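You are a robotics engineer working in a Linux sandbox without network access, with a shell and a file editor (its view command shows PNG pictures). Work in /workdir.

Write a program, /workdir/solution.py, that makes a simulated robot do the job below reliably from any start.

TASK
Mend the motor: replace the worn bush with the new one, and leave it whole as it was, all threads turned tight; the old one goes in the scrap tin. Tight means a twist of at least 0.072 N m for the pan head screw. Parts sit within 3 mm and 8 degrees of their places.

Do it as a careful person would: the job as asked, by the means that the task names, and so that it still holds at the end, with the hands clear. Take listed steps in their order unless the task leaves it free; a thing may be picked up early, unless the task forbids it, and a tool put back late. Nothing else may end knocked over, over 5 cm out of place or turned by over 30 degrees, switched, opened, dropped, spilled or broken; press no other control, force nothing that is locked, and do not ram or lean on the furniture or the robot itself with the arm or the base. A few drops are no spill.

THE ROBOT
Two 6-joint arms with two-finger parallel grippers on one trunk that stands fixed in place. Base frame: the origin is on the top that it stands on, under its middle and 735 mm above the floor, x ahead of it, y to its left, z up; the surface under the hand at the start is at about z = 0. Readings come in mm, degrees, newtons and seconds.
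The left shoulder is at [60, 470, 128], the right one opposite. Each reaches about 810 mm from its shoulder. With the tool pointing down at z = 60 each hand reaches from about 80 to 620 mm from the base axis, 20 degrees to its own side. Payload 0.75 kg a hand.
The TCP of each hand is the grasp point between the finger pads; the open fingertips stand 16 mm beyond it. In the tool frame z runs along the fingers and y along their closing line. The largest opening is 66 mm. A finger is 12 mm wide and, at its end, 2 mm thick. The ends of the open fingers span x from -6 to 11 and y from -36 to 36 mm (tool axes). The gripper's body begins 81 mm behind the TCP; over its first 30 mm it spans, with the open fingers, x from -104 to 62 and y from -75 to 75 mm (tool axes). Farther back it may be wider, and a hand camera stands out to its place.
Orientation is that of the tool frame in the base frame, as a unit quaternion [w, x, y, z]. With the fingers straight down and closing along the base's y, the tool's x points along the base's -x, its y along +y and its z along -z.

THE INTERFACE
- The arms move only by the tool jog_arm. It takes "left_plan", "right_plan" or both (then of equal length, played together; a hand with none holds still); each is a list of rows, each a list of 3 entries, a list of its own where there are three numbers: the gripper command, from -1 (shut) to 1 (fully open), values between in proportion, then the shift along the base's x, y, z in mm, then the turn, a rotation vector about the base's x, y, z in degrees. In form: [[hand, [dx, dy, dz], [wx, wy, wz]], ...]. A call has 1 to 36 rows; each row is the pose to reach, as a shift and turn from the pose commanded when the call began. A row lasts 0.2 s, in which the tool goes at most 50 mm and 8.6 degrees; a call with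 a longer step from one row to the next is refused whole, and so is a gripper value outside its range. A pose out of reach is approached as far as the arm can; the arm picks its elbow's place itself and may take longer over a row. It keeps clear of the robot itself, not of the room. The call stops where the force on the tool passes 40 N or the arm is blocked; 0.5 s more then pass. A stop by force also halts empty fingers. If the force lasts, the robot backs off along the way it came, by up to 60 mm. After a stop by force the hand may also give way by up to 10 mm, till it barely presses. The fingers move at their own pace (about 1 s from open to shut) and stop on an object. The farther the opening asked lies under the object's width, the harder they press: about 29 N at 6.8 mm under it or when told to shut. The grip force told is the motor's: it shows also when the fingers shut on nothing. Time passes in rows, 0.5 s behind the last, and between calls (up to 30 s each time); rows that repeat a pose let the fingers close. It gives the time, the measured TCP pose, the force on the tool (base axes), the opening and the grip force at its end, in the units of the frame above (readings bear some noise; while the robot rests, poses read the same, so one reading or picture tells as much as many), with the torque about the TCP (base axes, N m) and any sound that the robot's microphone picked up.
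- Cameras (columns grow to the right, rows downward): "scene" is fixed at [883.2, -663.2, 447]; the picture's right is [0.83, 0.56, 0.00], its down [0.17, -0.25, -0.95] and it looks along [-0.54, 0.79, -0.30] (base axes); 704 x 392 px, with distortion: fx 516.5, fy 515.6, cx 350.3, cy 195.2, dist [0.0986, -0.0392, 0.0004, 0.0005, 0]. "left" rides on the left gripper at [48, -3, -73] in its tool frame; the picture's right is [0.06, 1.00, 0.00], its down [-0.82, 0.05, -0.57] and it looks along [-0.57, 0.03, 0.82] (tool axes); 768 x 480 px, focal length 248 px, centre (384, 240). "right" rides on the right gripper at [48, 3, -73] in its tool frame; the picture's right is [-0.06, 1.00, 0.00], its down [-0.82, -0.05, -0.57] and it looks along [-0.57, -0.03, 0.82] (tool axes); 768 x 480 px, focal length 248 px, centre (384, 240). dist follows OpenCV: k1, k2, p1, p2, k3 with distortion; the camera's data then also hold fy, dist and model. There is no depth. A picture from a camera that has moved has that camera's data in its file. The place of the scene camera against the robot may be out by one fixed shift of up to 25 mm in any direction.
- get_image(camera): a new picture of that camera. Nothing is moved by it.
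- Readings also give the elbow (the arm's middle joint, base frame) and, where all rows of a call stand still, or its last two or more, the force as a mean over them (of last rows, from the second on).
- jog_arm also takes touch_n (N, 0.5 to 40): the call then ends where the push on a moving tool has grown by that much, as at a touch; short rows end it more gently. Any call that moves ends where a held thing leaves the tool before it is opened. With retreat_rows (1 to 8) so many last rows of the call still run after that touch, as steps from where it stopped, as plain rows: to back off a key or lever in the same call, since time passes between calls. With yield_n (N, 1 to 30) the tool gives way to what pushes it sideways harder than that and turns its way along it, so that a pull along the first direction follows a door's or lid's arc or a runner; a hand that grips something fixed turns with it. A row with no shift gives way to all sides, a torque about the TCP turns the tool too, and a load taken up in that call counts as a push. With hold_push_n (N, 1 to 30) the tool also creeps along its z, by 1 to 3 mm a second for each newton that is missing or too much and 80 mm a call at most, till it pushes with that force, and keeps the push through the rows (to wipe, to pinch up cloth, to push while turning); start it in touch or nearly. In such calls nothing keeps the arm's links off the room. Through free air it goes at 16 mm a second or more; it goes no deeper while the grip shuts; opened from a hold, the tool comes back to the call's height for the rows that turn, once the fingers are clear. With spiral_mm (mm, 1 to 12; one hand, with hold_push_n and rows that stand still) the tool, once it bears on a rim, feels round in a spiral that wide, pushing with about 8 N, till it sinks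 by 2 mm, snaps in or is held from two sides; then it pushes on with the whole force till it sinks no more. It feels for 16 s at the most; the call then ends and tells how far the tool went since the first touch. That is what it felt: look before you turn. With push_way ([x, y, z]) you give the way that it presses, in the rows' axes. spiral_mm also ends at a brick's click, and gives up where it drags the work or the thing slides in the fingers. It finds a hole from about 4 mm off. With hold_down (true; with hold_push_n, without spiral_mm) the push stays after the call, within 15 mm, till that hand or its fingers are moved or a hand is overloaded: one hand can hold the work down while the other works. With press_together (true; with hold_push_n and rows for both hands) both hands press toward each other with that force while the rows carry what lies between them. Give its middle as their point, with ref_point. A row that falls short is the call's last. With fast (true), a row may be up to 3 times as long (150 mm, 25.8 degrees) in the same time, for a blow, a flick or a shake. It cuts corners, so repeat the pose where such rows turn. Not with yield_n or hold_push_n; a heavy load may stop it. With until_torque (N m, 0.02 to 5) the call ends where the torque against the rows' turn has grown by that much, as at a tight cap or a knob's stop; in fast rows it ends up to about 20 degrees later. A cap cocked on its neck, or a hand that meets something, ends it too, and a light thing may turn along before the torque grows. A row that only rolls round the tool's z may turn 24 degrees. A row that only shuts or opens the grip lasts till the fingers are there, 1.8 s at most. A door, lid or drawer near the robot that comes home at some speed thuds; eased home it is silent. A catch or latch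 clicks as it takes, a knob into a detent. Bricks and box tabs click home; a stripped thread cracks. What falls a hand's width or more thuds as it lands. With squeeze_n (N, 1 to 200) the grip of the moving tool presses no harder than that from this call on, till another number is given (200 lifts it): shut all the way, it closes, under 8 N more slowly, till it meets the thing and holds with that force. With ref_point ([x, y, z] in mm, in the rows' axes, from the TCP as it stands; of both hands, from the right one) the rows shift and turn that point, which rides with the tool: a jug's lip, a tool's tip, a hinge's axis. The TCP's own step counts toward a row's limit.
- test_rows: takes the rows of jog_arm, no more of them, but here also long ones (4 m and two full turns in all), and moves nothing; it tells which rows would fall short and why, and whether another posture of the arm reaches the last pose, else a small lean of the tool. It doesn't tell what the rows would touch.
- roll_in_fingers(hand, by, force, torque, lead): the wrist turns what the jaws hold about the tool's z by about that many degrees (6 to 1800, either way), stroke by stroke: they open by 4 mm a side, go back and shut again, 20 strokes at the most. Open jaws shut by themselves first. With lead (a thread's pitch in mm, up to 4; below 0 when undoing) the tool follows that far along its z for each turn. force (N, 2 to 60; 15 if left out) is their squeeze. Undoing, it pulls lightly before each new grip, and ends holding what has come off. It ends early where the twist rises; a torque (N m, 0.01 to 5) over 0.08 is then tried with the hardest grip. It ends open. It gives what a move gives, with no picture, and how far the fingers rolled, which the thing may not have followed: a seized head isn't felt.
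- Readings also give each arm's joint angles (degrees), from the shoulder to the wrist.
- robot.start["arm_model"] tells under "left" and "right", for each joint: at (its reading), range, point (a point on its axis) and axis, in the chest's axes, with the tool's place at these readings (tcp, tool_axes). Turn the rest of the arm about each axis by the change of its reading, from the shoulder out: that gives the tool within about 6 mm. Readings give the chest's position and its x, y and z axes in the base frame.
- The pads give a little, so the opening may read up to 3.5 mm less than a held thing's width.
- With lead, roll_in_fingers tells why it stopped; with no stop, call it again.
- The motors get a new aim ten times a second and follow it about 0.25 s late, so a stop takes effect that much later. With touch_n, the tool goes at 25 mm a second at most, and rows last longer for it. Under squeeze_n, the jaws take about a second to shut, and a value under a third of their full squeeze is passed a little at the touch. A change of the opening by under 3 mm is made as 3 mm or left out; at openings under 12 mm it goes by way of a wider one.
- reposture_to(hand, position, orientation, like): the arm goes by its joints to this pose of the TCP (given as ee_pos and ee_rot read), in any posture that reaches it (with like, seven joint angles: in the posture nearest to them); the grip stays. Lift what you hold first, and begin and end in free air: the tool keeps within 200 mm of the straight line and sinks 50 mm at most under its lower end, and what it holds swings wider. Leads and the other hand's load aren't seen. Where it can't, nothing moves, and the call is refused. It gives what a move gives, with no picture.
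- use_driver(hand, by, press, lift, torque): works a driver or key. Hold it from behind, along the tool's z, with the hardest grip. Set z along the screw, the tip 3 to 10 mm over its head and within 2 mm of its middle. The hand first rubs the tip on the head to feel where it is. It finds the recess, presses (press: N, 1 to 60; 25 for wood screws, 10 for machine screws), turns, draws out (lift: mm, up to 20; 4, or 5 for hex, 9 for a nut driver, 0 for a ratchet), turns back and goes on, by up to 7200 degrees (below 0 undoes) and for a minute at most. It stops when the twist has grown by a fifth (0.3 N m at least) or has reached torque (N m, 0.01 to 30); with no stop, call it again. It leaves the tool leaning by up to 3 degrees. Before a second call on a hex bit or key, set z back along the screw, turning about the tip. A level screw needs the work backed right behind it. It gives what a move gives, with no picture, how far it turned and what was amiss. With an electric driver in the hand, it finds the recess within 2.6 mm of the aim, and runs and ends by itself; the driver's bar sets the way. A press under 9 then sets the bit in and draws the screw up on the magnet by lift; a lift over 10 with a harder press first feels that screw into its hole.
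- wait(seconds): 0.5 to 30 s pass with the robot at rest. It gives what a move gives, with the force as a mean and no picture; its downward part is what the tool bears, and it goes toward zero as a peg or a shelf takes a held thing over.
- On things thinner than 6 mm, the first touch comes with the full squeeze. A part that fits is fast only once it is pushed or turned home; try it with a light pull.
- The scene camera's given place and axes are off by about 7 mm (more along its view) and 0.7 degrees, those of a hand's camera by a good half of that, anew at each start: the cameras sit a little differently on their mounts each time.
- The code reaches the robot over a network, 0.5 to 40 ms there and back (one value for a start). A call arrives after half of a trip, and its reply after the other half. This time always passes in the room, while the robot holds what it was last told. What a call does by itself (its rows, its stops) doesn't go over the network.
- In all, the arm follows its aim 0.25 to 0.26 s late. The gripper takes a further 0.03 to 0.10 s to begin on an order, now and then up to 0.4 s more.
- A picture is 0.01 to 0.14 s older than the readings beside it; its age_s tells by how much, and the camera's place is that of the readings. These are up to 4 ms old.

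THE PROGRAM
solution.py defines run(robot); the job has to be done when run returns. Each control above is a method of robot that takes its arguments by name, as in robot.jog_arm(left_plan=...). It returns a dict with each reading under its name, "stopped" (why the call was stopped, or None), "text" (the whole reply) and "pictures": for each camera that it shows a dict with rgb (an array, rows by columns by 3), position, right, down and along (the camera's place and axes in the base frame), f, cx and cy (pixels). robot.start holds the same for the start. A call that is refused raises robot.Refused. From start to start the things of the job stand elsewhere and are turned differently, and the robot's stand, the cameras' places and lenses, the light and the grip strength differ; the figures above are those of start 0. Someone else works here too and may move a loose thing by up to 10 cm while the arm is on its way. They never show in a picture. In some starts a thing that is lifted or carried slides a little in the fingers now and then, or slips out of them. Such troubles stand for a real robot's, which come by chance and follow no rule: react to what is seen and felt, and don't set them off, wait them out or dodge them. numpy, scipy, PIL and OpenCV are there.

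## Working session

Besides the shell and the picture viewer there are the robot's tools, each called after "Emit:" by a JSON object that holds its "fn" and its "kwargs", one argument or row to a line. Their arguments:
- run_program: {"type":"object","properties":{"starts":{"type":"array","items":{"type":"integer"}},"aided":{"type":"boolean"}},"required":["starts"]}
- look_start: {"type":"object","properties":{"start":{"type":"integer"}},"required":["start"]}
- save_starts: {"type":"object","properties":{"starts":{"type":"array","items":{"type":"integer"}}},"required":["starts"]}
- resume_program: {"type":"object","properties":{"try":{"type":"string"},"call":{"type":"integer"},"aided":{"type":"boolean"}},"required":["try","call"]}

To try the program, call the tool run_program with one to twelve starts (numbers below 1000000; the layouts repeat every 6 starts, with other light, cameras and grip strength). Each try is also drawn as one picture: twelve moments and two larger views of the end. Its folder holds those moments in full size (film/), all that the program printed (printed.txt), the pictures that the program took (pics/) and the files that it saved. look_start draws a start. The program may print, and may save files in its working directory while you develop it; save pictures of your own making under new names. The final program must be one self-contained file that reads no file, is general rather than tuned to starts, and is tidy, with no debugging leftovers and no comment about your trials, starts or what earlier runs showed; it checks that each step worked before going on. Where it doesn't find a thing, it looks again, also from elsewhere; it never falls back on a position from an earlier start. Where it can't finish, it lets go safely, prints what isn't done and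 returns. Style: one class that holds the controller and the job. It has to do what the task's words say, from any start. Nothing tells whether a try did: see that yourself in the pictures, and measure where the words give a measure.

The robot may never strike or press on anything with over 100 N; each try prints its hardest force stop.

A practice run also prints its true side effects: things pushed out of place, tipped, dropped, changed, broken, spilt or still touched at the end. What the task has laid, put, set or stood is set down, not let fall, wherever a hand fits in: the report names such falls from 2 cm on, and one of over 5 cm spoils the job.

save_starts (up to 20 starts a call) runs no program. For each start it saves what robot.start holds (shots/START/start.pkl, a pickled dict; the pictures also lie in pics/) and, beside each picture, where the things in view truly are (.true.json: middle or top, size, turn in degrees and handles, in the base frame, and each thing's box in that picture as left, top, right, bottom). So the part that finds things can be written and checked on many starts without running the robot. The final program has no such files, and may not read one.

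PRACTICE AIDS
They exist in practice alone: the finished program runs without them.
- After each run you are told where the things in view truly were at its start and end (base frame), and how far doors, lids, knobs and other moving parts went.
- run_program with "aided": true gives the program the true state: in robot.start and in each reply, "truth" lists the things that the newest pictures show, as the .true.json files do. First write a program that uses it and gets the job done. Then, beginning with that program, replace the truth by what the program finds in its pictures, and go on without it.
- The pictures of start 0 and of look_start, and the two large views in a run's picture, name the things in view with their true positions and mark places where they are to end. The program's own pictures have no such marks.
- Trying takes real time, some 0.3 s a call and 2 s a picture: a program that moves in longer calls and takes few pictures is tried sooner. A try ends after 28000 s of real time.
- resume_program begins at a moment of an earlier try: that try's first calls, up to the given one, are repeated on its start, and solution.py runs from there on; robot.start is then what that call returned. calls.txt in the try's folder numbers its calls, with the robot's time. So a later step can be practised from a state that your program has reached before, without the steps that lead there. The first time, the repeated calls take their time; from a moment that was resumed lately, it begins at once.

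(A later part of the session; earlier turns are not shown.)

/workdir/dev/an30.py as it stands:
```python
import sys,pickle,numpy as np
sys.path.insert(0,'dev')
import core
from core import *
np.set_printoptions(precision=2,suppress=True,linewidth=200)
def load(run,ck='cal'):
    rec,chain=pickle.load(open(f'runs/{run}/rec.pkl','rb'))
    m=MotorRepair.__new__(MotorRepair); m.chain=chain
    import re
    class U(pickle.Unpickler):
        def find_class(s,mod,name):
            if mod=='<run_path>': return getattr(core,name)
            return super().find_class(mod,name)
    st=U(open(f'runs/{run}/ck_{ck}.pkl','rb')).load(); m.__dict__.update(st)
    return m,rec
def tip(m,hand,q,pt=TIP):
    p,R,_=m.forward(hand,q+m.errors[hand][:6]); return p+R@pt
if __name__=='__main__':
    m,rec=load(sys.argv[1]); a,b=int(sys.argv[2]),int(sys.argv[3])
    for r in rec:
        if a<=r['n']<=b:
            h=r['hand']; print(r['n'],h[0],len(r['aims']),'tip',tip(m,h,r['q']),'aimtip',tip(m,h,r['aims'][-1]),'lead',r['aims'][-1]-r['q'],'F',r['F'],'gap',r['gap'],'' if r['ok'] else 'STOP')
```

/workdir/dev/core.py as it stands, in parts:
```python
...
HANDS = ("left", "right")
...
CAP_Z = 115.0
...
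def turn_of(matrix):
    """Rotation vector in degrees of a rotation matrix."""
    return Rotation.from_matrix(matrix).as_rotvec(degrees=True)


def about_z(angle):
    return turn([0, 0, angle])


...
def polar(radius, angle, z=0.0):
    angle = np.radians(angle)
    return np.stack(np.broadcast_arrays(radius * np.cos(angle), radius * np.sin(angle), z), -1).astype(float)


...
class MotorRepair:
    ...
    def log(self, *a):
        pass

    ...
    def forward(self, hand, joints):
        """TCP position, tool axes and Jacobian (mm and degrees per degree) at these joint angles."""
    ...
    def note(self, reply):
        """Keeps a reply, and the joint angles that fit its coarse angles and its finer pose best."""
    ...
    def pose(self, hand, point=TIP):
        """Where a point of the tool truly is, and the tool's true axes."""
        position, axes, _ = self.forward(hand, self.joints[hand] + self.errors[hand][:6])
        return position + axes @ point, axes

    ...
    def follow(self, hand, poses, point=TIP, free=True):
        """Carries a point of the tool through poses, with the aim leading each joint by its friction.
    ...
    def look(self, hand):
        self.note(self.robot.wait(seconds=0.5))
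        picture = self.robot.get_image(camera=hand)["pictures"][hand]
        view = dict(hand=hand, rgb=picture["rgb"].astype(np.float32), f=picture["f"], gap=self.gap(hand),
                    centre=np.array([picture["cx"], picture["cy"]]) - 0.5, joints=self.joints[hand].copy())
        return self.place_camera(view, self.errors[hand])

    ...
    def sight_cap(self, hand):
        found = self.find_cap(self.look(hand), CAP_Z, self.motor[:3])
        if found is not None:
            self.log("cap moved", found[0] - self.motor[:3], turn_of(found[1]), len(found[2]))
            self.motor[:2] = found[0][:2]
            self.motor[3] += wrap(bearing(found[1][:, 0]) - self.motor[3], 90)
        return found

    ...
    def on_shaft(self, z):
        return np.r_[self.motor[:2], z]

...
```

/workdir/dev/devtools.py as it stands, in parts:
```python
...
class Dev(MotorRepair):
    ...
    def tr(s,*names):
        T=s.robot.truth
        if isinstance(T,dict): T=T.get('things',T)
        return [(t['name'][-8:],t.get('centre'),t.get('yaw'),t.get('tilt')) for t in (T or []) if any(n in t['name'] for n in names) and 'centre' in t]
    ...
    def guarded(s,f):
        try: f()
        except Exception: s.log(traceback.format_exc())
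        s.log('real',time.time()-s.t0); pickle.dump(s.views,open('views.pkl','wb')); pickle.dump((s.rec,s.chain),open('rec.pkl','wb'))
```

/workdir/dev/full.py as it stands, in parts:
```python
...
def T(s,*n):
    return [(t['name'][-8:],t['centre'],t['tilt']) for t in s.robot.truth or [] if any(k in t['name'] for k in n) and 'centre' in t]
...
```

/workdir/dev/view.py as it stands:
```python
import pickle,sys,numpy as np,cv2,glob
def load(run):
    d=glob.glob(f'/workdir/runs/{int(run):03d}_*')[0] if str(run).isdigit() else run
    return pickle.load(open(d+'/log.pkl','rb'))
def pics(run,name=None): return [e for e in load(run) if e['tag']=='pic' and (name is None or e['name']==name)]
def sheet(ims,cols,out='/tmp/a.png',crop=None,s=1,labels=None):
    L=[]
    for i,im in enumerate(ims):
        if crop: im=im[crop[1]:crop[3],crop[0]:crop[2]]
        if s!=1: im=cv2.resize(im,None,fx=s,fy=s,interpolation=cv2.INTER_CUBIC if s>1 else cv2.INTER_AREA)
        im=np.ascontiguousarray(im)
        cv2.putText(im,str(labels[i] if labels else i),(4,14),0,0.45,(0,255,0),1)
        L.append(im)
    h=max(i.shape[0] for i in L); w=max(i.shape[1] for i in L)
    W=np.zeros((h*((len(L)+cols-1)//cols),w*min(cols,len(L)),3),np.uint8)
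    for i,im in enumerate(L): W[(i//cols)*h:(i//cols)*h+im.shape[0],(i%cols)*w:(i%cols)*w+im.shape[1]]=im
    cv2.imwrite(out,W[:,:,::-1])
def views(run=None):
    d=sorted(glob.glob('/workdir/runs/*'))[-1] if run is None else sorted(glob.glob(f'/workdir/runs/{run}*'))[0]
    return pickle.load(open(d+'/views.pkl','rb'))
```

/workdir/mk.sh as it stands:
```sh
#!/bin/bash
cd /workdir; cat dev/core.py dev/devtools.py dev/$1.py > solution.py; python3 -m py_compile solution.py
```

View /tmp/a.png

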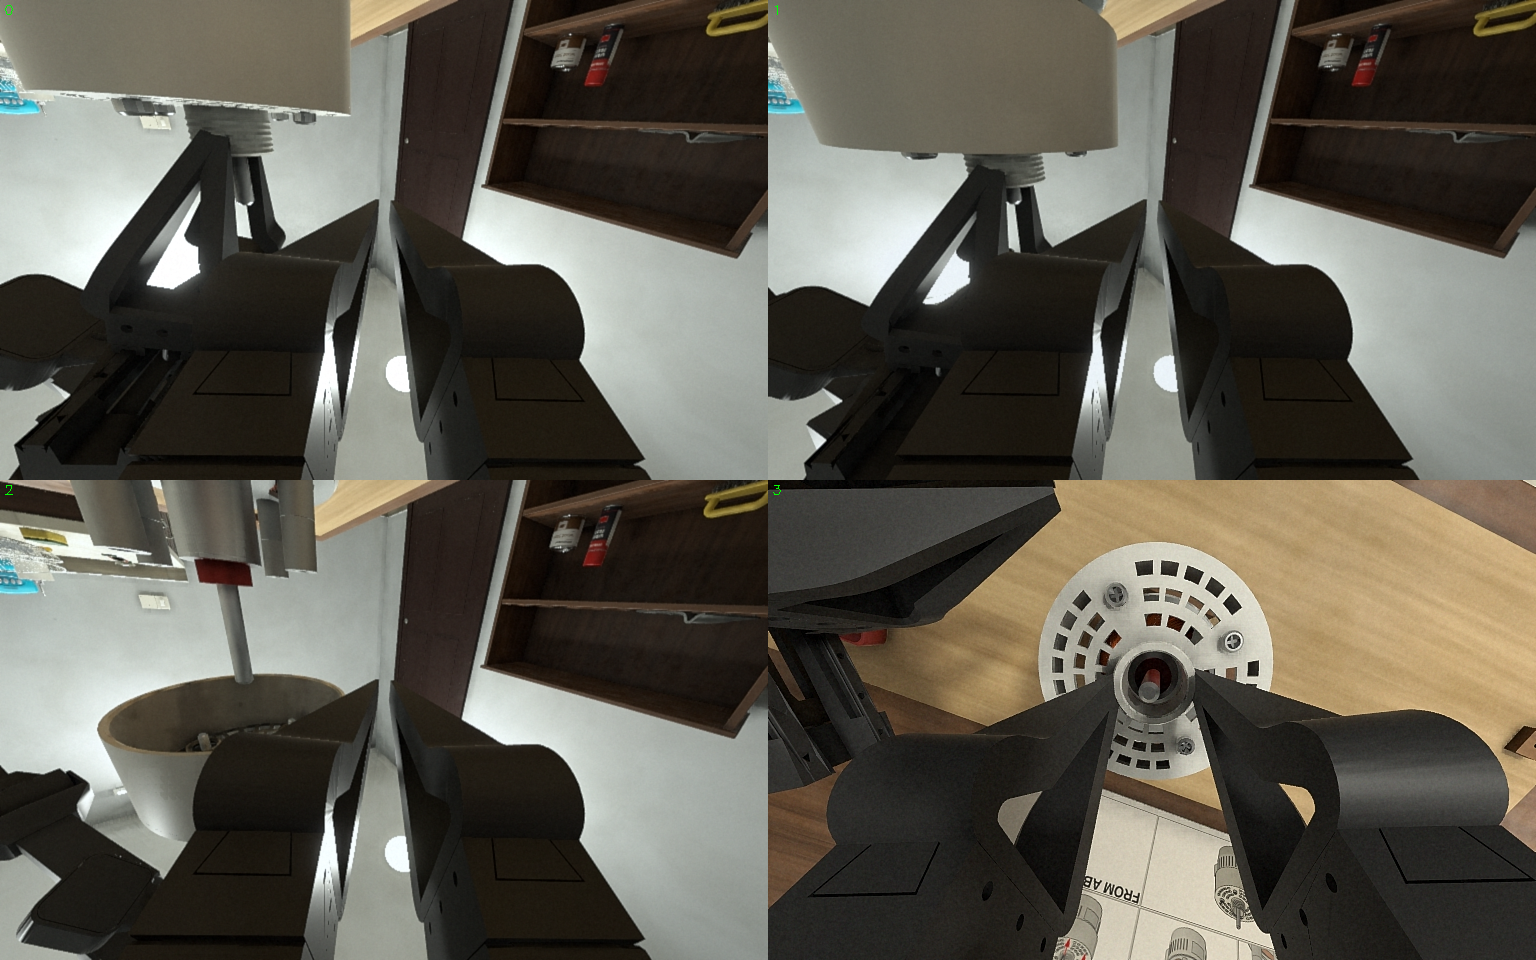

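```bash
cd /workdir
python3 - <<'E'
import sys,pickle; sys.path.insert(0,'dev')
from an30 import *
from view import views
for run in ('057_start101','057_start102'):
    m,rec=load(run,'on3'); V=views(run); v=V[-1]
    st={k:x for k,x in m.__dict__.items()}
    for h in HANDS:
        r=[r for r in rec if r['hand']==h][-1]; st['aim'][h]=r['aims'][-1]; st['joints'][h]=r['q']
    st['n']=rec[-1]['n']; st['motor']=v['motor']; st['grip']={'right':-1.0,'left':2*4/66-1}
    q=[r for r in rec if r['hand']=='right' and r['n']<v['n']][-1]['q']
    p,R,_=m.forward('right',q+m.errors['right'][:6])
    st['captop']=R.T@(v['cap']-p); st['capaxes']=R.T@v['capaxes']
    print(run,st['n'],st['motor'],st['captop'],[(t['name'],t.get('centre'),t.get('yaw'),t.get('tilt'),t.get('size')) for t in v['truth']])
    pickle.dump(st,open(f'runs/{run}/ck_fail.pkl','wb'))
E
```

```text
057_start101 847 [426.42 -49.73 115.     0.8 ] [ 0.46 -0.11 25.49] [('new bush', [427.0, -49.0, 90.0], 58.0, 0, [16.0, 15.0, 20.0]), ('oil slinger', [427.0, -50.0, 114.0], 85.0, 0, [20.0, 19.0, 8.0]), ('vented end cap', [427.0, -49.0, 108.0], 92.0, 1, [104.0, 104.0, 59.0]), ('bush retainer', [427.0, -49.0, 95.0], 97.0, 0, [29.0, 28.0, 30.0]), ('pan head screw', [401.0, -24.0, 115.0], 90.0, 0, [9.0, 9.0, 18.0]), ('pan head screw', [402.0, -75.0, 115.0], 172.0, 0, [9.0, 9.0, 18.0]), ('pan head screw', [453.0, -74.0, 115.0], 125.0, 0, [9.0, 9.0, 18.0]), ('pan head screw', [452.0, -23.0, 115.0], -56.0, 0, [9.0, 9.0, 18.0]), ('scrap tin', None, 90.0, None, [96.0, 76.0]), ('customer motor', [412.0, -49.0, 87.0], 91.0, 0, [96.0, 126.0, 150.0]), ('motor service board', [460.0, -50.0, 19.0], 90.0, 0, [840.0, 320.0, 38.0]), ('motor leaflet', [173.0, -116.0, 133.0], 89.0, 0, [420.0, 193.0, 265.0]), ('scrap tin', [390.0, 250.0,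 23.0], 90.0, 0, [110.0, 90.0, 22.0]), ('service screwdriver', [560.0, 240.0, 27.0], -90.0, 0, [204.0, 34.0, 31.0])]
057_start102 825 [432.04 -48.79 115.     0.67] [-0.32 -0.13 25.5 ] [('new bush', [430.0, -49.0, 90.0], 62.0, 0, [16.0, 15.0, 20.0]), ('oil slinger', [430.0, -49.0, 114.0], 85.0, 0, [20.0, 19.0, 8.0]), ('vented end cap', [430.0, -50.0, 108.0], 92.0, 1, [104.0, 104.0, 59.0]), ('bush retainer', [430.0, -49.0, 95.0], 92.0, 0, [29.0, 28.0, 30.0]), ('pan head screw', [404.0, -24.0, 115.0], 127.0, 0, [9.0, 9.0, 18.0]), ('pan head screw', [405.0, -75.0, 115.0], 176.0, 0, [9.0, 9.0, 18.0]), ('pan head screw', [456.0, -74.0, 115.0], 131.0, 1, [9.0, 9.0, 18.0]), ('pan head screw', [455.0, -23.0, 115.0], -165.0, 0, [9.0, 9.0, 18.0]), ('scrap tin', None, 90.0, None, [96.0, 76.0]), ('customer motor', [415.0, -49.0, 87.0], 91.0, 0, [96.0, 126.0, 150.0]), ('motor service board', [460.0, -50.0, 19.0], 90.0, 0, [840.0, 320.0, 38.0]), ('motor leaflet', [170.0, -113.0, 133.0], 88.0, 0, [420.0, 193.0, 265.0]), ('service screwdriver', [560.0, 240.0, 27.0], -90.0, 0, [204.0, 34.0, 31.0]), ('scrap tin', [390.0, 250.0, 23.0], 90.0, 0, [110.0, 90.0, 22.0])]
```

```bash
cd /workdir && cat > dev/exp32.py <<'E'
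def go(s):
    h='right'; s.note(s.robot.wait(seconds=0.5))
    axes=about_z(s.motor[3])@s.capaxes.T
    def st(tag):
        p,R=s.pose(h,s.captop); s.log(tag,p-s.on_shaft(CAP_Z),turn_of(R@s.capaxes@about_z(-s.motor[3])),s.reading[h+'_ft_force'],s.reading[h+'_moment'])
    st('start'); v=s.look(h); s.log(s.tr('cap','customer','retainer'))
    s.sight_cap(h)
    for radius in (1.4,2.0,2.6):
        for a in range(0,361,45):
            s.follow(h,[(s.on_shaft(CAP_Z-4)+polar(radius,a),axes)],s.captop,free=False); st(f'{radius} {a}')
        v=s.look(h); s.log(s.tr('cap','customer','retainer'))
        if s.pose(h,s.captop)[0][2]<CAP_Z+0.7: break
def run(robot):
    s=Dev(robot,'/workdir/runs/057_start101/ck_fail.pkl'); s.guarded(lambda: go(s))
E
grep -n "RESUME=" dev/*.py | head -3; grep -n "Dev(robot" dev/exp2[5-9].py dev/exp3*.py | head; ./mk.sh exp32; tail -3 runs/057_start101/calls.txt | cut -c1-200
```

```text
dev/exp28.py:27:RESUME=None
dev/full.py:27:RESUME=None
dev/exp25.py:2:    s=Dev(robot,'/workdir/runs/041_start%d/ck_on3.pkl'%(1 if robot.start['t']>1260 else 3)); s.guarded(lambda: go(s))
dev/exp27.py:2:    s=Dev(robot,'/workdir/runs/041_start3/ck_on3.pkl'); s.guarded(lambda: go(s))
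dev/exp29.py:2:    s=Dev(robot); s.guarded(lambda: go(s))
dev/exp3.py:3:    s=Dev(robot,'/workdir/runs/007_start0/ck_cal.pkl'); s.guarded(lambda: go(s))
dev/exp30.py:2:    s=Dev(robot,'/workdir/runs/053_start41/ck_cal.pkl'); s.guarded(lambda: go(s))
dev/exp31.py:2:    s=Dev(robot); s.guarded(lambda: go(s))
dev/exp32.py:14:    s=Dev(robot,'/workdir/runs/057_start101/ck_fail.pkl'); s.guarded(lambda: go(s))
845 1406.0 s jog_arm
846 1408.5 s jog_arm
847 1411.0 s jog_arm
```

Emit:
{"fn": "resume_program", "kwargs": {
  "try": "057_start101",
  "call": 847,
  "aided": true
}}

```text
start 101: the program ran to its end; ended at 1422 s after 16 calls; force stops 0; side effects: mo cover is still touched; picture: runs/058_start101/film.png
truly, at the start (base frame, mm): new bush middle [480.0, 100.0, 22.0], turned 90.0 degrees; oil slinger middle [430.0, -50.0, 114.0], turned 90.0 degrees; vented end cap middle [430.0, -50.0, 104.0], turned 90.0 degrees; bush retainer middle [430.0, -50.0, 95.0], turned 90.0 degrees; pan head screw middle [405.0, -25.0, 110.0], turned 90.0 degrees; pan head screw middle [405.0, -75.0, 110.0], turned 90.0 degrees; pan head screw middle [455.0, -75.0, 110.0], turned 90.0 degrees; pan head screw middle [455.0, -25.0, 110.0], turned 90.0 degrees; scrap tin top [390.0, 250.0, 16.0], turned 90.0 degrees; motor leaflet middle [173.0, -116.0, 133.0], turned 89.0 degrees; customer motor middle [415.0, -50.0, 87.0], turned 90.0 degrees; scrap tin middle [390.0, 250.0, 23.0], turned 90.0 degrees; motor service board middle [460.0, -50.0, 19.0], turned 90.0 degrees; service screwdriver middle [560.0, 240.0, 27.0], turned -90.0 degrees
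truly, at the end (base frame, mm): new bush middle [427.0, -49.0, 90.0], turned 58.0 degrees; oil slinger middle [427.0, -49.0, 114.0], turned 85.0 degrees; vented end cap middle [427.0, -49.0, 104.0], turned 93.0 degrees; bush retainer middle [427.0, -49.0, 95.0], turned 97.0 degrees; pan head screw middle [401.0, -24.0, 115.0], turned 90.0 degrees; pan head screw middle [402.0, -75.0, 115.0], turned 172.0 degrees; pan head screw middle [453.0, -74.0, 115.0], turned 125.0 degrees; pan head screw middle [452.0, -23.0, 115.0], turned -56.0 degrees; worn bush middle [392.0, 249.0, 26.0], turned 108.0 degrees; scrap tin top [390.0, 250.0, 16.0], turned 90.0 degrees; customer motor middle [412.0, -49.0, 87.0], turned 91.0 degrees; motor service board middle [460.0, -50.0, 19.0], turned 90.0 degrees; scrap tin middle [390.0, 250.0, 23.0], turned 90.0 degrees; service screwdriver middle [560.0, 240.0, 27.0], turned -90.0 degrees; motor leaflet middle [173.0, -116.0, 133.0], turned 89.0 degrees
```

```bash
cd /workdir && cat runs/058_start101/log.txt | cut -c1-260
```

```text
[848 1412s] start [0.78 1.18 2.17] [ 0.65 -0.41 -0.31] [4.0, 3.6, 1.1] [-0.09, 0.05, -0.18]
[850 1413s] view 0 right tip [424.25 -50.08 126.07] gap 29.2
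[850 1413s] [(' end cap', [427.0, -49.0, 106.0], 93.0, 2), ('retainer', [427.0, -49.0, 95.0], 97.0, 0), ('er motor', [412.0, -49.0, 87.0], 91.0, 0)]
[852 1414s] view 1 right tip [424.24 -50.08 126.16] gap 29.2
[852 1414s] cap moved [0.28 0.47 2.35] [-1.46  0.99  2.44] 27
[853 1415s] 1.4 0 [0.66 0.81 1.92] [ 0.37 -0.07 -2.1 ] [-8.7, -9.4, 7.1] [-0.24, -0.23, -0.39]
[854 1416s] 1.4 45 [0.4  0.65 0.19] [ 0.38 -0.07 -2.06] [-5.5, -4.2, 12.2] [-0.04, 0.22, -0.47]
[855 1416s] 1.4 90 [0.47 0.66 0.09] [ 0.25 -0.09 -2.02] [-6.5, -7.1, 7.2] [0.22, 0.06, -0.31]
[856 1417s] 1.4 135 [0.34 0.61 0.1 ] [ 0.21 -0.06 -2.02] [-3.5, -2.3, 10.0] [0.11, 0.2, -0.33]
[857 1418s] 1.4 180 [0.13 0.32 0.18] [ 0.52 -0.54 -1.87] [3.7, 4.1, 0.5] [0.05, 0.04, -0.13]
[858 1418s] 1.4 225 [ 0.11  0.36 -0.03] [ 0.64 -0.46 -1.91] [0.4, -2.0, 5.6] [0.26, 0.02, -0.07]
[859 1419s] 1.4 270 [ 0.27  0.19 -0.43] [ 0.76 -0.23 -1.92] [-1.2, 0.7, 8.7] [0.22, 0.13, -0.16]
[860 1420s] 1.4 315 [ 0.28  0.14 -0.39] [ 0.27  0.22 -2.1 ] [-6.3, -5.5, 3.0] [0.22, 0.03, -0.13]
[861 1421s] 1.4 360 [ 0.39  0.21 -0.61] [ 0.47 -0.02 -1.99] [-5.0, -2.7, 12.3] [-0.02, 0.25, -0.46]
[863 1422s] view 2 right tip [424.23 -50.53 123.4 ] gap 28.9
[863 1422s] [(' end cap', [427.0, -49.0, 104.0], 93.0, 0), ('retainer', [427.0, -49.0, 95.0], 97.0, 0), ('er motor', [412.0, -49.0, 87.0], 91.0, 0)]
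[863 1422s] real 17.37
```

```bash
cd /workdir
for s in 8 25 33 14 100 103 106 107; do echo == $s; grep "cap moved" runs/057_start$s/log.txt | cut -c1-120 | awk '{printf "%s | ", $0} NR%2==0{print ""}' | cut -c1-240 | head -8; done; grep -v "] view" runs/057_start104/log.txt | awk '/CHECKPOINT way/{f=1} f' | grep -E "tin|LOST|set down" | cut -c1-200
```

```text
== 8
[69 92s] cap moved [ 0.18  0.34 -0.12] [0.21 0.18 0.02] 25 | [148 270s] cap moved [-0.26  0.41  0.23] [ 0.23  0.1  -0.22] 27 | 
[290 576s] cap moved [ 0.68  0.19 -0.57] [-0.12 -0.33  0.59] 32 | [384 789s] cap moved [ 0.16 -1.25 -0.29] [ 0.21 -0.03 -0.13] 23 | 
[464 984s] cap moved [-2.4   0.6  -0.66] [ 0.26 -0.26  1.1 ] 40 | [882 1515s] cap moved [ 0.61  0.67 -0.1 ] [0.2  0.22 1.72] 25 | 
[979 1717s] cap moved [0.06 0.27 0.23] [ 0.23 -0.06  1.07] 27 | [1129 2037s] cap moved [ 1.22 -0.79 -0.54] [-0.12 -0.17 -0.11] 29 | 
[1246 2279s] cap moved [ 0.14 -0.98 -0.39] [ 0.3   0.03 -0.63] 24 | 
== 25
[69 92s] cap moved [ 0.28  0.2  -0.44] [-0.32 -0.11  1.14] 26 | [149 270s] cap moved [-0.16 -0.16  0.28] [-0.2   0.09  1.49] 28 | 
[289 558s] cap moved [ 0.81  0.93 -0.2 ] [-0.41 -0.06  1.56] 27 | [372 747s] cap moved [ 0.35 -1.29 -0.06] [0.11 0.11 0.95] 27 | 
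[452 931s] cap moved [-2.55  0.34 -0.61] [-0.05 -0.21  2.05] 39 | [824 1393s] cap moved [ 0.39  0.19 -0.25] [-0.33  0.02  3.54] 24 | 
[920 1588s] cap moved [1.08 0.32 0.44] [-0.21  0.06  3.03] 29 | [1066 1870s] cap moved [ 0.79 -0.16 -0.44] [-0.36 -0.29  2.1 ] 29 | 
[1173 2084s] cap moved [-0.04 -0.31 -0.36] [-0.33 -0.49  1.36] 12 | [1192 2117s] cap moved [ 0.23 -0.04 -0.38] [0.09 0.15 1.59] 27 | 
[1246 2240s] cap moved [-1.9   0.15 -0.31] [ 0.3  -0.    2.44] 14 | 
== 33
[69 92s] cap moved [ 0.12  0.53 -0.33] [-0.04 -0.23  0.73] 27 | [156 278s] cap moved [0.17 0.85 0.31] [ 0.06 -0.04  0.89] 31 | 
[297 560s] cap moved [ 0.36 -0.02 -0.65] [-0.3  -0.38  1.09] 28 | [337 636s] cap moved [-0.73 -0.08 -0.56] [-0.28 -0.27  1.65] 17 | 
[395 769s] cap moved [ 0.8  -1.7  -0.23] [ 0.06 -0.16  0.5 ] 27 | [481 956s] cap moved [-1.42  0.94 -0.53] [ 0.09 -0.32  2.69] 40 | 
[864 1425s] cap moved [ 1.17  0.6  -0.35] [-0.13 -0.06  1.54] 25 | [969 1647s] cap moved [-0.13  1.41  0.49] [ 0.06 -0.17  0.84] 29 | 
[1128 1991s] cap moved [ 0.91 -0.27 -0.47] [-0.27 -0.33  0.05] 29 | [1194 2138s] cap moved [-0.54 -0.79 -0.54] [-0.17 -0.39 -0.63] 18 | 
[1241 2215s] cap moved [ 0.3  -1.13  0.03] [ 0.25 -0.08 -0.67] 28 | 
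== 14
[69 91s] cap moved [ 0.11 -0.1  -0.2 ] [-0.1   0.21 -0.11] 26 | [150 269s] cap moved [-0.06  0.16  0.37] [-0.12  0.22  0.31] 29 | 
[291 570s] cap moved [ 0.58  0.57 -0.57] [-0.2  -0.14  0.2 ] 29 | [387 780s] cap moved [ 0.11 -1.48  0.23] [ 0.25  0.27 -0.68] 25 | 
[468 974s] cap moved [-2.22  0.64 -0.24] [-0.01  0.11  0.66] 41 | [884 1495s] cap moved [ 0.75  0.46 -0.13] [0.12 0.06 1.23] 27 | 
[977 1692s] cap moved [ 0.12 -0.2   0.34] [0.11 0.1  0.42] 28 | [1130 2005s] cap moved [ 1.69  0.09 -0.32] [-0.19 -0.07 -0.07] 28 | 
[1188 2142s] cap moved [-0.16 -0.75 -0.12] [-0.3   0.27 -0.69] 14 | [1221 2199s] cap moved [ 0.03 -0.49 -0.27] [-0.18  0.02 -1.31] 13 | 
[1258 2261s] cap moved [ 0.01  0.01 -0.45] [-0.28  0.08 -1.2 ] 13 | [1281 2304s] cap moved [ 0.34 -0.3   0.11] [ 0.44  0.24 -1.2 ] 26 | 
[1334 2426s] cap moved [-2.39  1.38 -0.04] [-0.04  0.41 -0.27] 12 | 
== 100
[69 93s] cap moved [-0.07  0.1  -0.21] [ 0.07  0.35 -0.74] 26 | [147 270s] cap moved [-0.53 -0.3   0.28] [ 0.21  0.03 -0.58] 27 | 
[290 548s] cap moved [0.9  1.07 0.04] [-0.27 -0.21 -0.48] 24 | [372 734s] cap moved [-0.01 -1.31  0.08] [ 0.16  0.08 -1.35] 25 | 
[453 920s] cap moved [-1.77  1.15 -0.06] [ 0.13 -0.08 -0.94] 41 | [831 1387s] cap moved [ 0.18 -0.09 -0.03] [0.08 0.36 1.09] 27 | 
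[932 1603s] cap moved [-0.8  -1.16  0.47] [ 0.3   0.18 -0.99] 25 | [1038 1810s] cap moved [2.06 0.97 0.64] [0.19 0.02 0.15] 32 | 
[1099 1905s] cap moved [-0.21 -0.21 -0.18] [-0.37  0.22 -0.66] 29 | [1211 2160s] cap moved [ 0.05 -1.8   0.13] [ 0.12  0.33 -2.02] 23 | 
== 103
[69 92s] cap moved [ 0.39  0.25 -0.43] [-0.12 -0.08  1.23] 24 | [147 267s] cap moved [ 0.01 -0.11  0.36] [0.01 0.03 1.45] 27 | 
[285 552s] cap moved [ 0.07  0.44 -0.17] [-0.36  0.04  1.46] 25 | [389 774s] cap moved [ 0.46 -1.29 -0.33] [ 0.09 -0.15  0.72] 27 | 
[469 961s] cap moved [-2.98  0.48 -0.52] [ 0.09 -0.32  2.02] 41 | [857 1440s] cap moved [ 0.89  0.66 -0.22] [0.05 0.23 2.13] 25 | 
[951 1636s] cap moved [ 1.04 -0.37  0.33] [ 0.18 -0.08  1.17] 27 | [1094 1913s] cap moved [ 1.33 -0.25 -0.21] [-0.45  0.42  1.24] 25 | 
[1211 2168s] cap moved [ 0.57 -0.52 -0.2 ] [ 0.27 -0.09  1.17] 27 | 
== 106
[69 93s] cap moved [ 0.12  0.25 -0.34] [ 0.21 -0.05 -1.03] 27 | [147 267s] cap moved [-0.48  0.17 -0.06] [ 0.15 -0.02 -0.83] 28 | 
[286 542s] cap moved [ 0.81  0.92 -0.77] [-0.12 -0.04 -0.39] 22 | [367 729s] cap moved [ 0.25 -1.57 -0.22] [ 0.49  0.08 -0.97] 26 | 
[453 918s] cap moved [-1.83  0.63 -0.34] [ 0.32 -0.14  0.14] 42 | [842 1390s] cap moved [-0.07  0.32 -0.57] [0.06 0.03 1.38] 27 | 
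[935 1576s] cap moved [ 0.16 -0.65 -0.13] [ 0.27 -0.09  0.46] 29 | [1027 1756s] cap moved [1.88 0.67 0.2 ] [ 0.21  0.11 -0.21] 34 | 
[1097 1871s] cap moved [ 0.08 -0.44 -0.63] [-0.14 -0.07 -0.94] 27 | [1215 2118s] cap moved [ 0.27 -1.27 -0.29] [ 0.25  0.01 -1.72] 26 | 
== 107
[72 94s] cap moved [ 0.24 -0.01 -0.16] [ 0.21  0.18 -0.1 ] 25 | [151 271s] cap moved [-0.36  0.36 -0.11] [ 0.23 -0.02  0.21] 28 | 
[289 563s] cap moved [ 0.89  0.6  -0.41] [-0.05 -0.02  0.19] 25 | [367 746s] cap moved [ 0.23 -1.54 -0.21] [ 0.03 -0.06 -0.75] 24 | 
[448 932s] cap moved [-3.4   0.55 -0.45] [-0.05  0.15  0.39] 42 | [813 1394s] cap moved [ 1.27  0.16 -0.34] [0.19 0.11 0.59] 26 | 
[930 1652s] cap moved [ 0.2   0.04 -0.05] [ 0.3  -0.16 -0.33] 29 | [1072 1942s] cap moved [ 1.84  0.09 -0.29] [-0.12 -0.18 -0.81] 29 | 
[1167 2142s] cap moved [ 0.6  -1.59 -0.32] [ 0.1  -0.08 -1.94] 25 | 
[601 1156s] tin [393.13 253.57] [ 88. 108.] 8882.0
[616 1172s] over tin 0.71
[619 1177s] set down worn bush [ 1.02 -0.97 -0.15] [-2.7, 1.7, 10.3]
[627 1186s] tin [392.93 252.59] [ 88. 108.] 8924.0
[642 1202s] over tin 0.81
[645 1208s] set down worn bush [ 1.01 -0.47 -0.  ] [-1.9, 2.0, 8.4]
[653 1216s] tin [393.36 251.53] [ 88. 108.] 9026.0
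[673 1236s] over tin 0.9
[676 1242s] set down worn bush [ 1.06  0.1  -0.1 ] [-3.7, 2.9, 9.7]
[684 1250s] tin [393.67 253.28] [ 88. 108.] 9156.0
[699 1266s] over tin 0.86
[702 1272s] set down worn bush [1.31 0.76 0.11] [-1.8, 2.8, 11.1]
    raise Unfinished(f"the {ring.name} could not be put in the tin")
<run_path>.Unfinished: the worn bush could not be put in the tin
```

```bash
cd /workdir && grep -v "] view" runs/057_start105/log.txt | awk '/CHECKPOINT u315/{f=1} f; /CHECKPOINT off0/{exit}' | cut -c1-330 | tail -50; grep -E "SURVEY|calib" runs/057_start105/log.txt | cut -c1-250
```

```text
[415 778s] CHECKPOINT u315 call 415
[415 778s] TRUTH [(' end cap', [431.0, -50.0, 104.0], 0), ('ad screw', [405.0, -25.0, 110.0], 0), ('ad screw', [405.0, -75.0, 115.0], 0), ('ad screw', [456.0, -76.0, 115.0], 0), ('ad screw', [456.0, -25.0, 115.0], 0), ('er motor', [416.0, -50.0, 87.0], 0)]
[420 788s] cap moved [-0.02 -1.54  0.14] [0.13 0.18 0.36] 24
[421 790s] settled 0 [ 0.02  1.09  1.04  0.17  0.03 -0.14]
[422 791s] screw 135 [414.04 -22.73 115.  ] 6.5 86.69 [ 0.3  -0.66  1.58]
[424 797s] torque 0.05 False -39.91 [ 1.97 -0.3   1.82] 7.5
[426 804s] torque 0.05 False -39.91 [-0.11  0.38  1.71] 7.5
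[431 808s] settled 0 [ 0.51  0.68 -0.86  0.14 -0.06 -0.16]
[432 809s] screw 135 [414.03 -22.75 115.  ] 6.25 88.07 [0.03 0.51 4.05]
[493 959s] CHECKPOINT u135 call 493
[493 959s] TRUTH [(' end cap', [429.0, -50.0, 104.0], 0), ('ad screw', [403.0, -24.0, 115.0], 0), ('ad screw', [404.0, -75.0, 115.0], 0), ('ad screw', [454.0, -74.0, 115.0], 0), ('ad screw', [454.0, -23.0, 115.0], 0), ('er motor', [414.0, -49.0, 87.0], 0)]
[500 972s] cap moved [-1.85  0.92 -0.46] [-0.14 -0.05  2.78] 38
[502 974s] settled 0 [-0.2  -0.4   0.16  0.22 -0.01 -0.25]
[504 976s] settled 1 [ 0.25  0.43 -0.66 -0.06  0.16  0.03]
[507 978s] cap in hand [-0.34  0.99  0.4 ] [ 0.25 -0.09 -1.03] 26
[508 980s] cap lift [-0.72 -1.47 16.02] [0.2, 1.2, -2.2]
[509 984s] STOP stopped in row 15 (right hand): the held thing left the tool; the commanded pose is now the measured one
[510 985s] drawn cap's boss [-1.24 -0.84  9.98] 0.0
[510 985s] LOST on shaft cap's boss
[516 990s] cap moved [-4.95  0.33  5.36] [ 0.48 -3.57  7.42] 34
[518 992s] settled 0 [-0.54  0.01 -0.76  0.02  0.19  0.1 ]
[521 996s] settled 2 [-0.49 -0.43 -0.48 -0.07  0.43 -0.17]
[524 998s] cap in hand [-0.28 -0.18  5.84] [ 0.3  -3.7  -0.51] 22
[525 999s] cap lift [ 0.17 -0.41 17.85] [-0.4, 0.4, -2.5]
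[526 1003s] drawn cap's boss [-0.22 -0.55  9.73] 28.9
[527 1006s] brought cap's boss [ 0.3  -1.37  0.42]
[528 1008s] brought cap's boss [-0.64  1.52  0.02]
[535 1015s] CHECKPOINT capoff call 535
[535 1015s] TRUTH [(' end cap', [471.0, -279.0, 42.0], 0), ('ad screw', [453.0, -247.0, 48.0], 0), ('ad screw', [435.0, -296.0, 56.0], 49), ('ad screw', [484.0, -313.0, 56.0], 80), ('ad screw', [480.0, -254.0, 56.0], 80), ('er motor', [414.0, -49.0, 87.0], 0)]
[541 1025s] posts 2 [ 4.64 -0.51 -4.57] [-0.03 -0.47  0.03  0.47]
[543 1027s] settled 0 [-0.    0.27  2.48  0.2  -0.24  0.05]
[544 1028s] settled 0 [-0.48 -0.42 -0.69  0.15 -0.16 -0.07]
[547 1032s] took oil slinger [ 4.55  0.   17.99] [ 3.03 -0.22 18.48] 0.85 19.0 3.5
[548 1035s] drawn oil slinger [ 1.21 -0.1   9.47] 19.0
[549 1037s] brought oil slinger [ 0.9  -0.42 -1.02]
[550 1040s] brought oil slinger [0.14 0.74 0.39]
[551 1041s] set down oil slinger [ 0.89  1.31 -0.32] [-2.1, 0.0, 9.3]
[557 1046s] ring oil slinger [ 383.18 -197.13   12.  ] 0.63 0.98 [ 0.63 -0.13] -0.91
[557 1046s] CHECKPOINT off0 call 557
[29 38s] calib right [-0.01  0.52 -0.69 -2.73 -3.46  0.44 -0.23 -2.61 -4.68 -0.17  0.72  0.1 ] [449.54 -57.66 115.    -1.25] 1.74 0.24
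[32 42s] calib right [-0.02  0.5  -0.64 -2.54 -3.55  0.14 -0.21 -2.62 -4.68 -0.18  0.71  0.1 ] [449.11 -56.94 115.    -0.95] 1.72 0.25
[35 44s] calib right [ 0.01  0.47 -0.6  -2.69 -3.51 -0.11 -0.22 -2.74 -4.67 -0.23  0.71  0.08] [449.26 -57.54 115.    -0.64] 1.52 0.27
[38 47s] calib right [-0.    0.47 -0.59 -2.65 -3.51 -0.14 -0.21 -2.77 -4.66 -0.24  0.7   0.07] [449.2  -57.52 115.    -0.63] 1.56 0.26
[67 86s] calib left [-0.    0.13 -0.    0.66 -1.07  1.79  3.01 -3.53 -8.6  -0.25  0.06  0.06] [432.2  -52.82 115.    -0.07] 2.54 0.28
[69 89s] SURVEY [0.75 1.41] [438.93 -48.07 115.     0.78]
```

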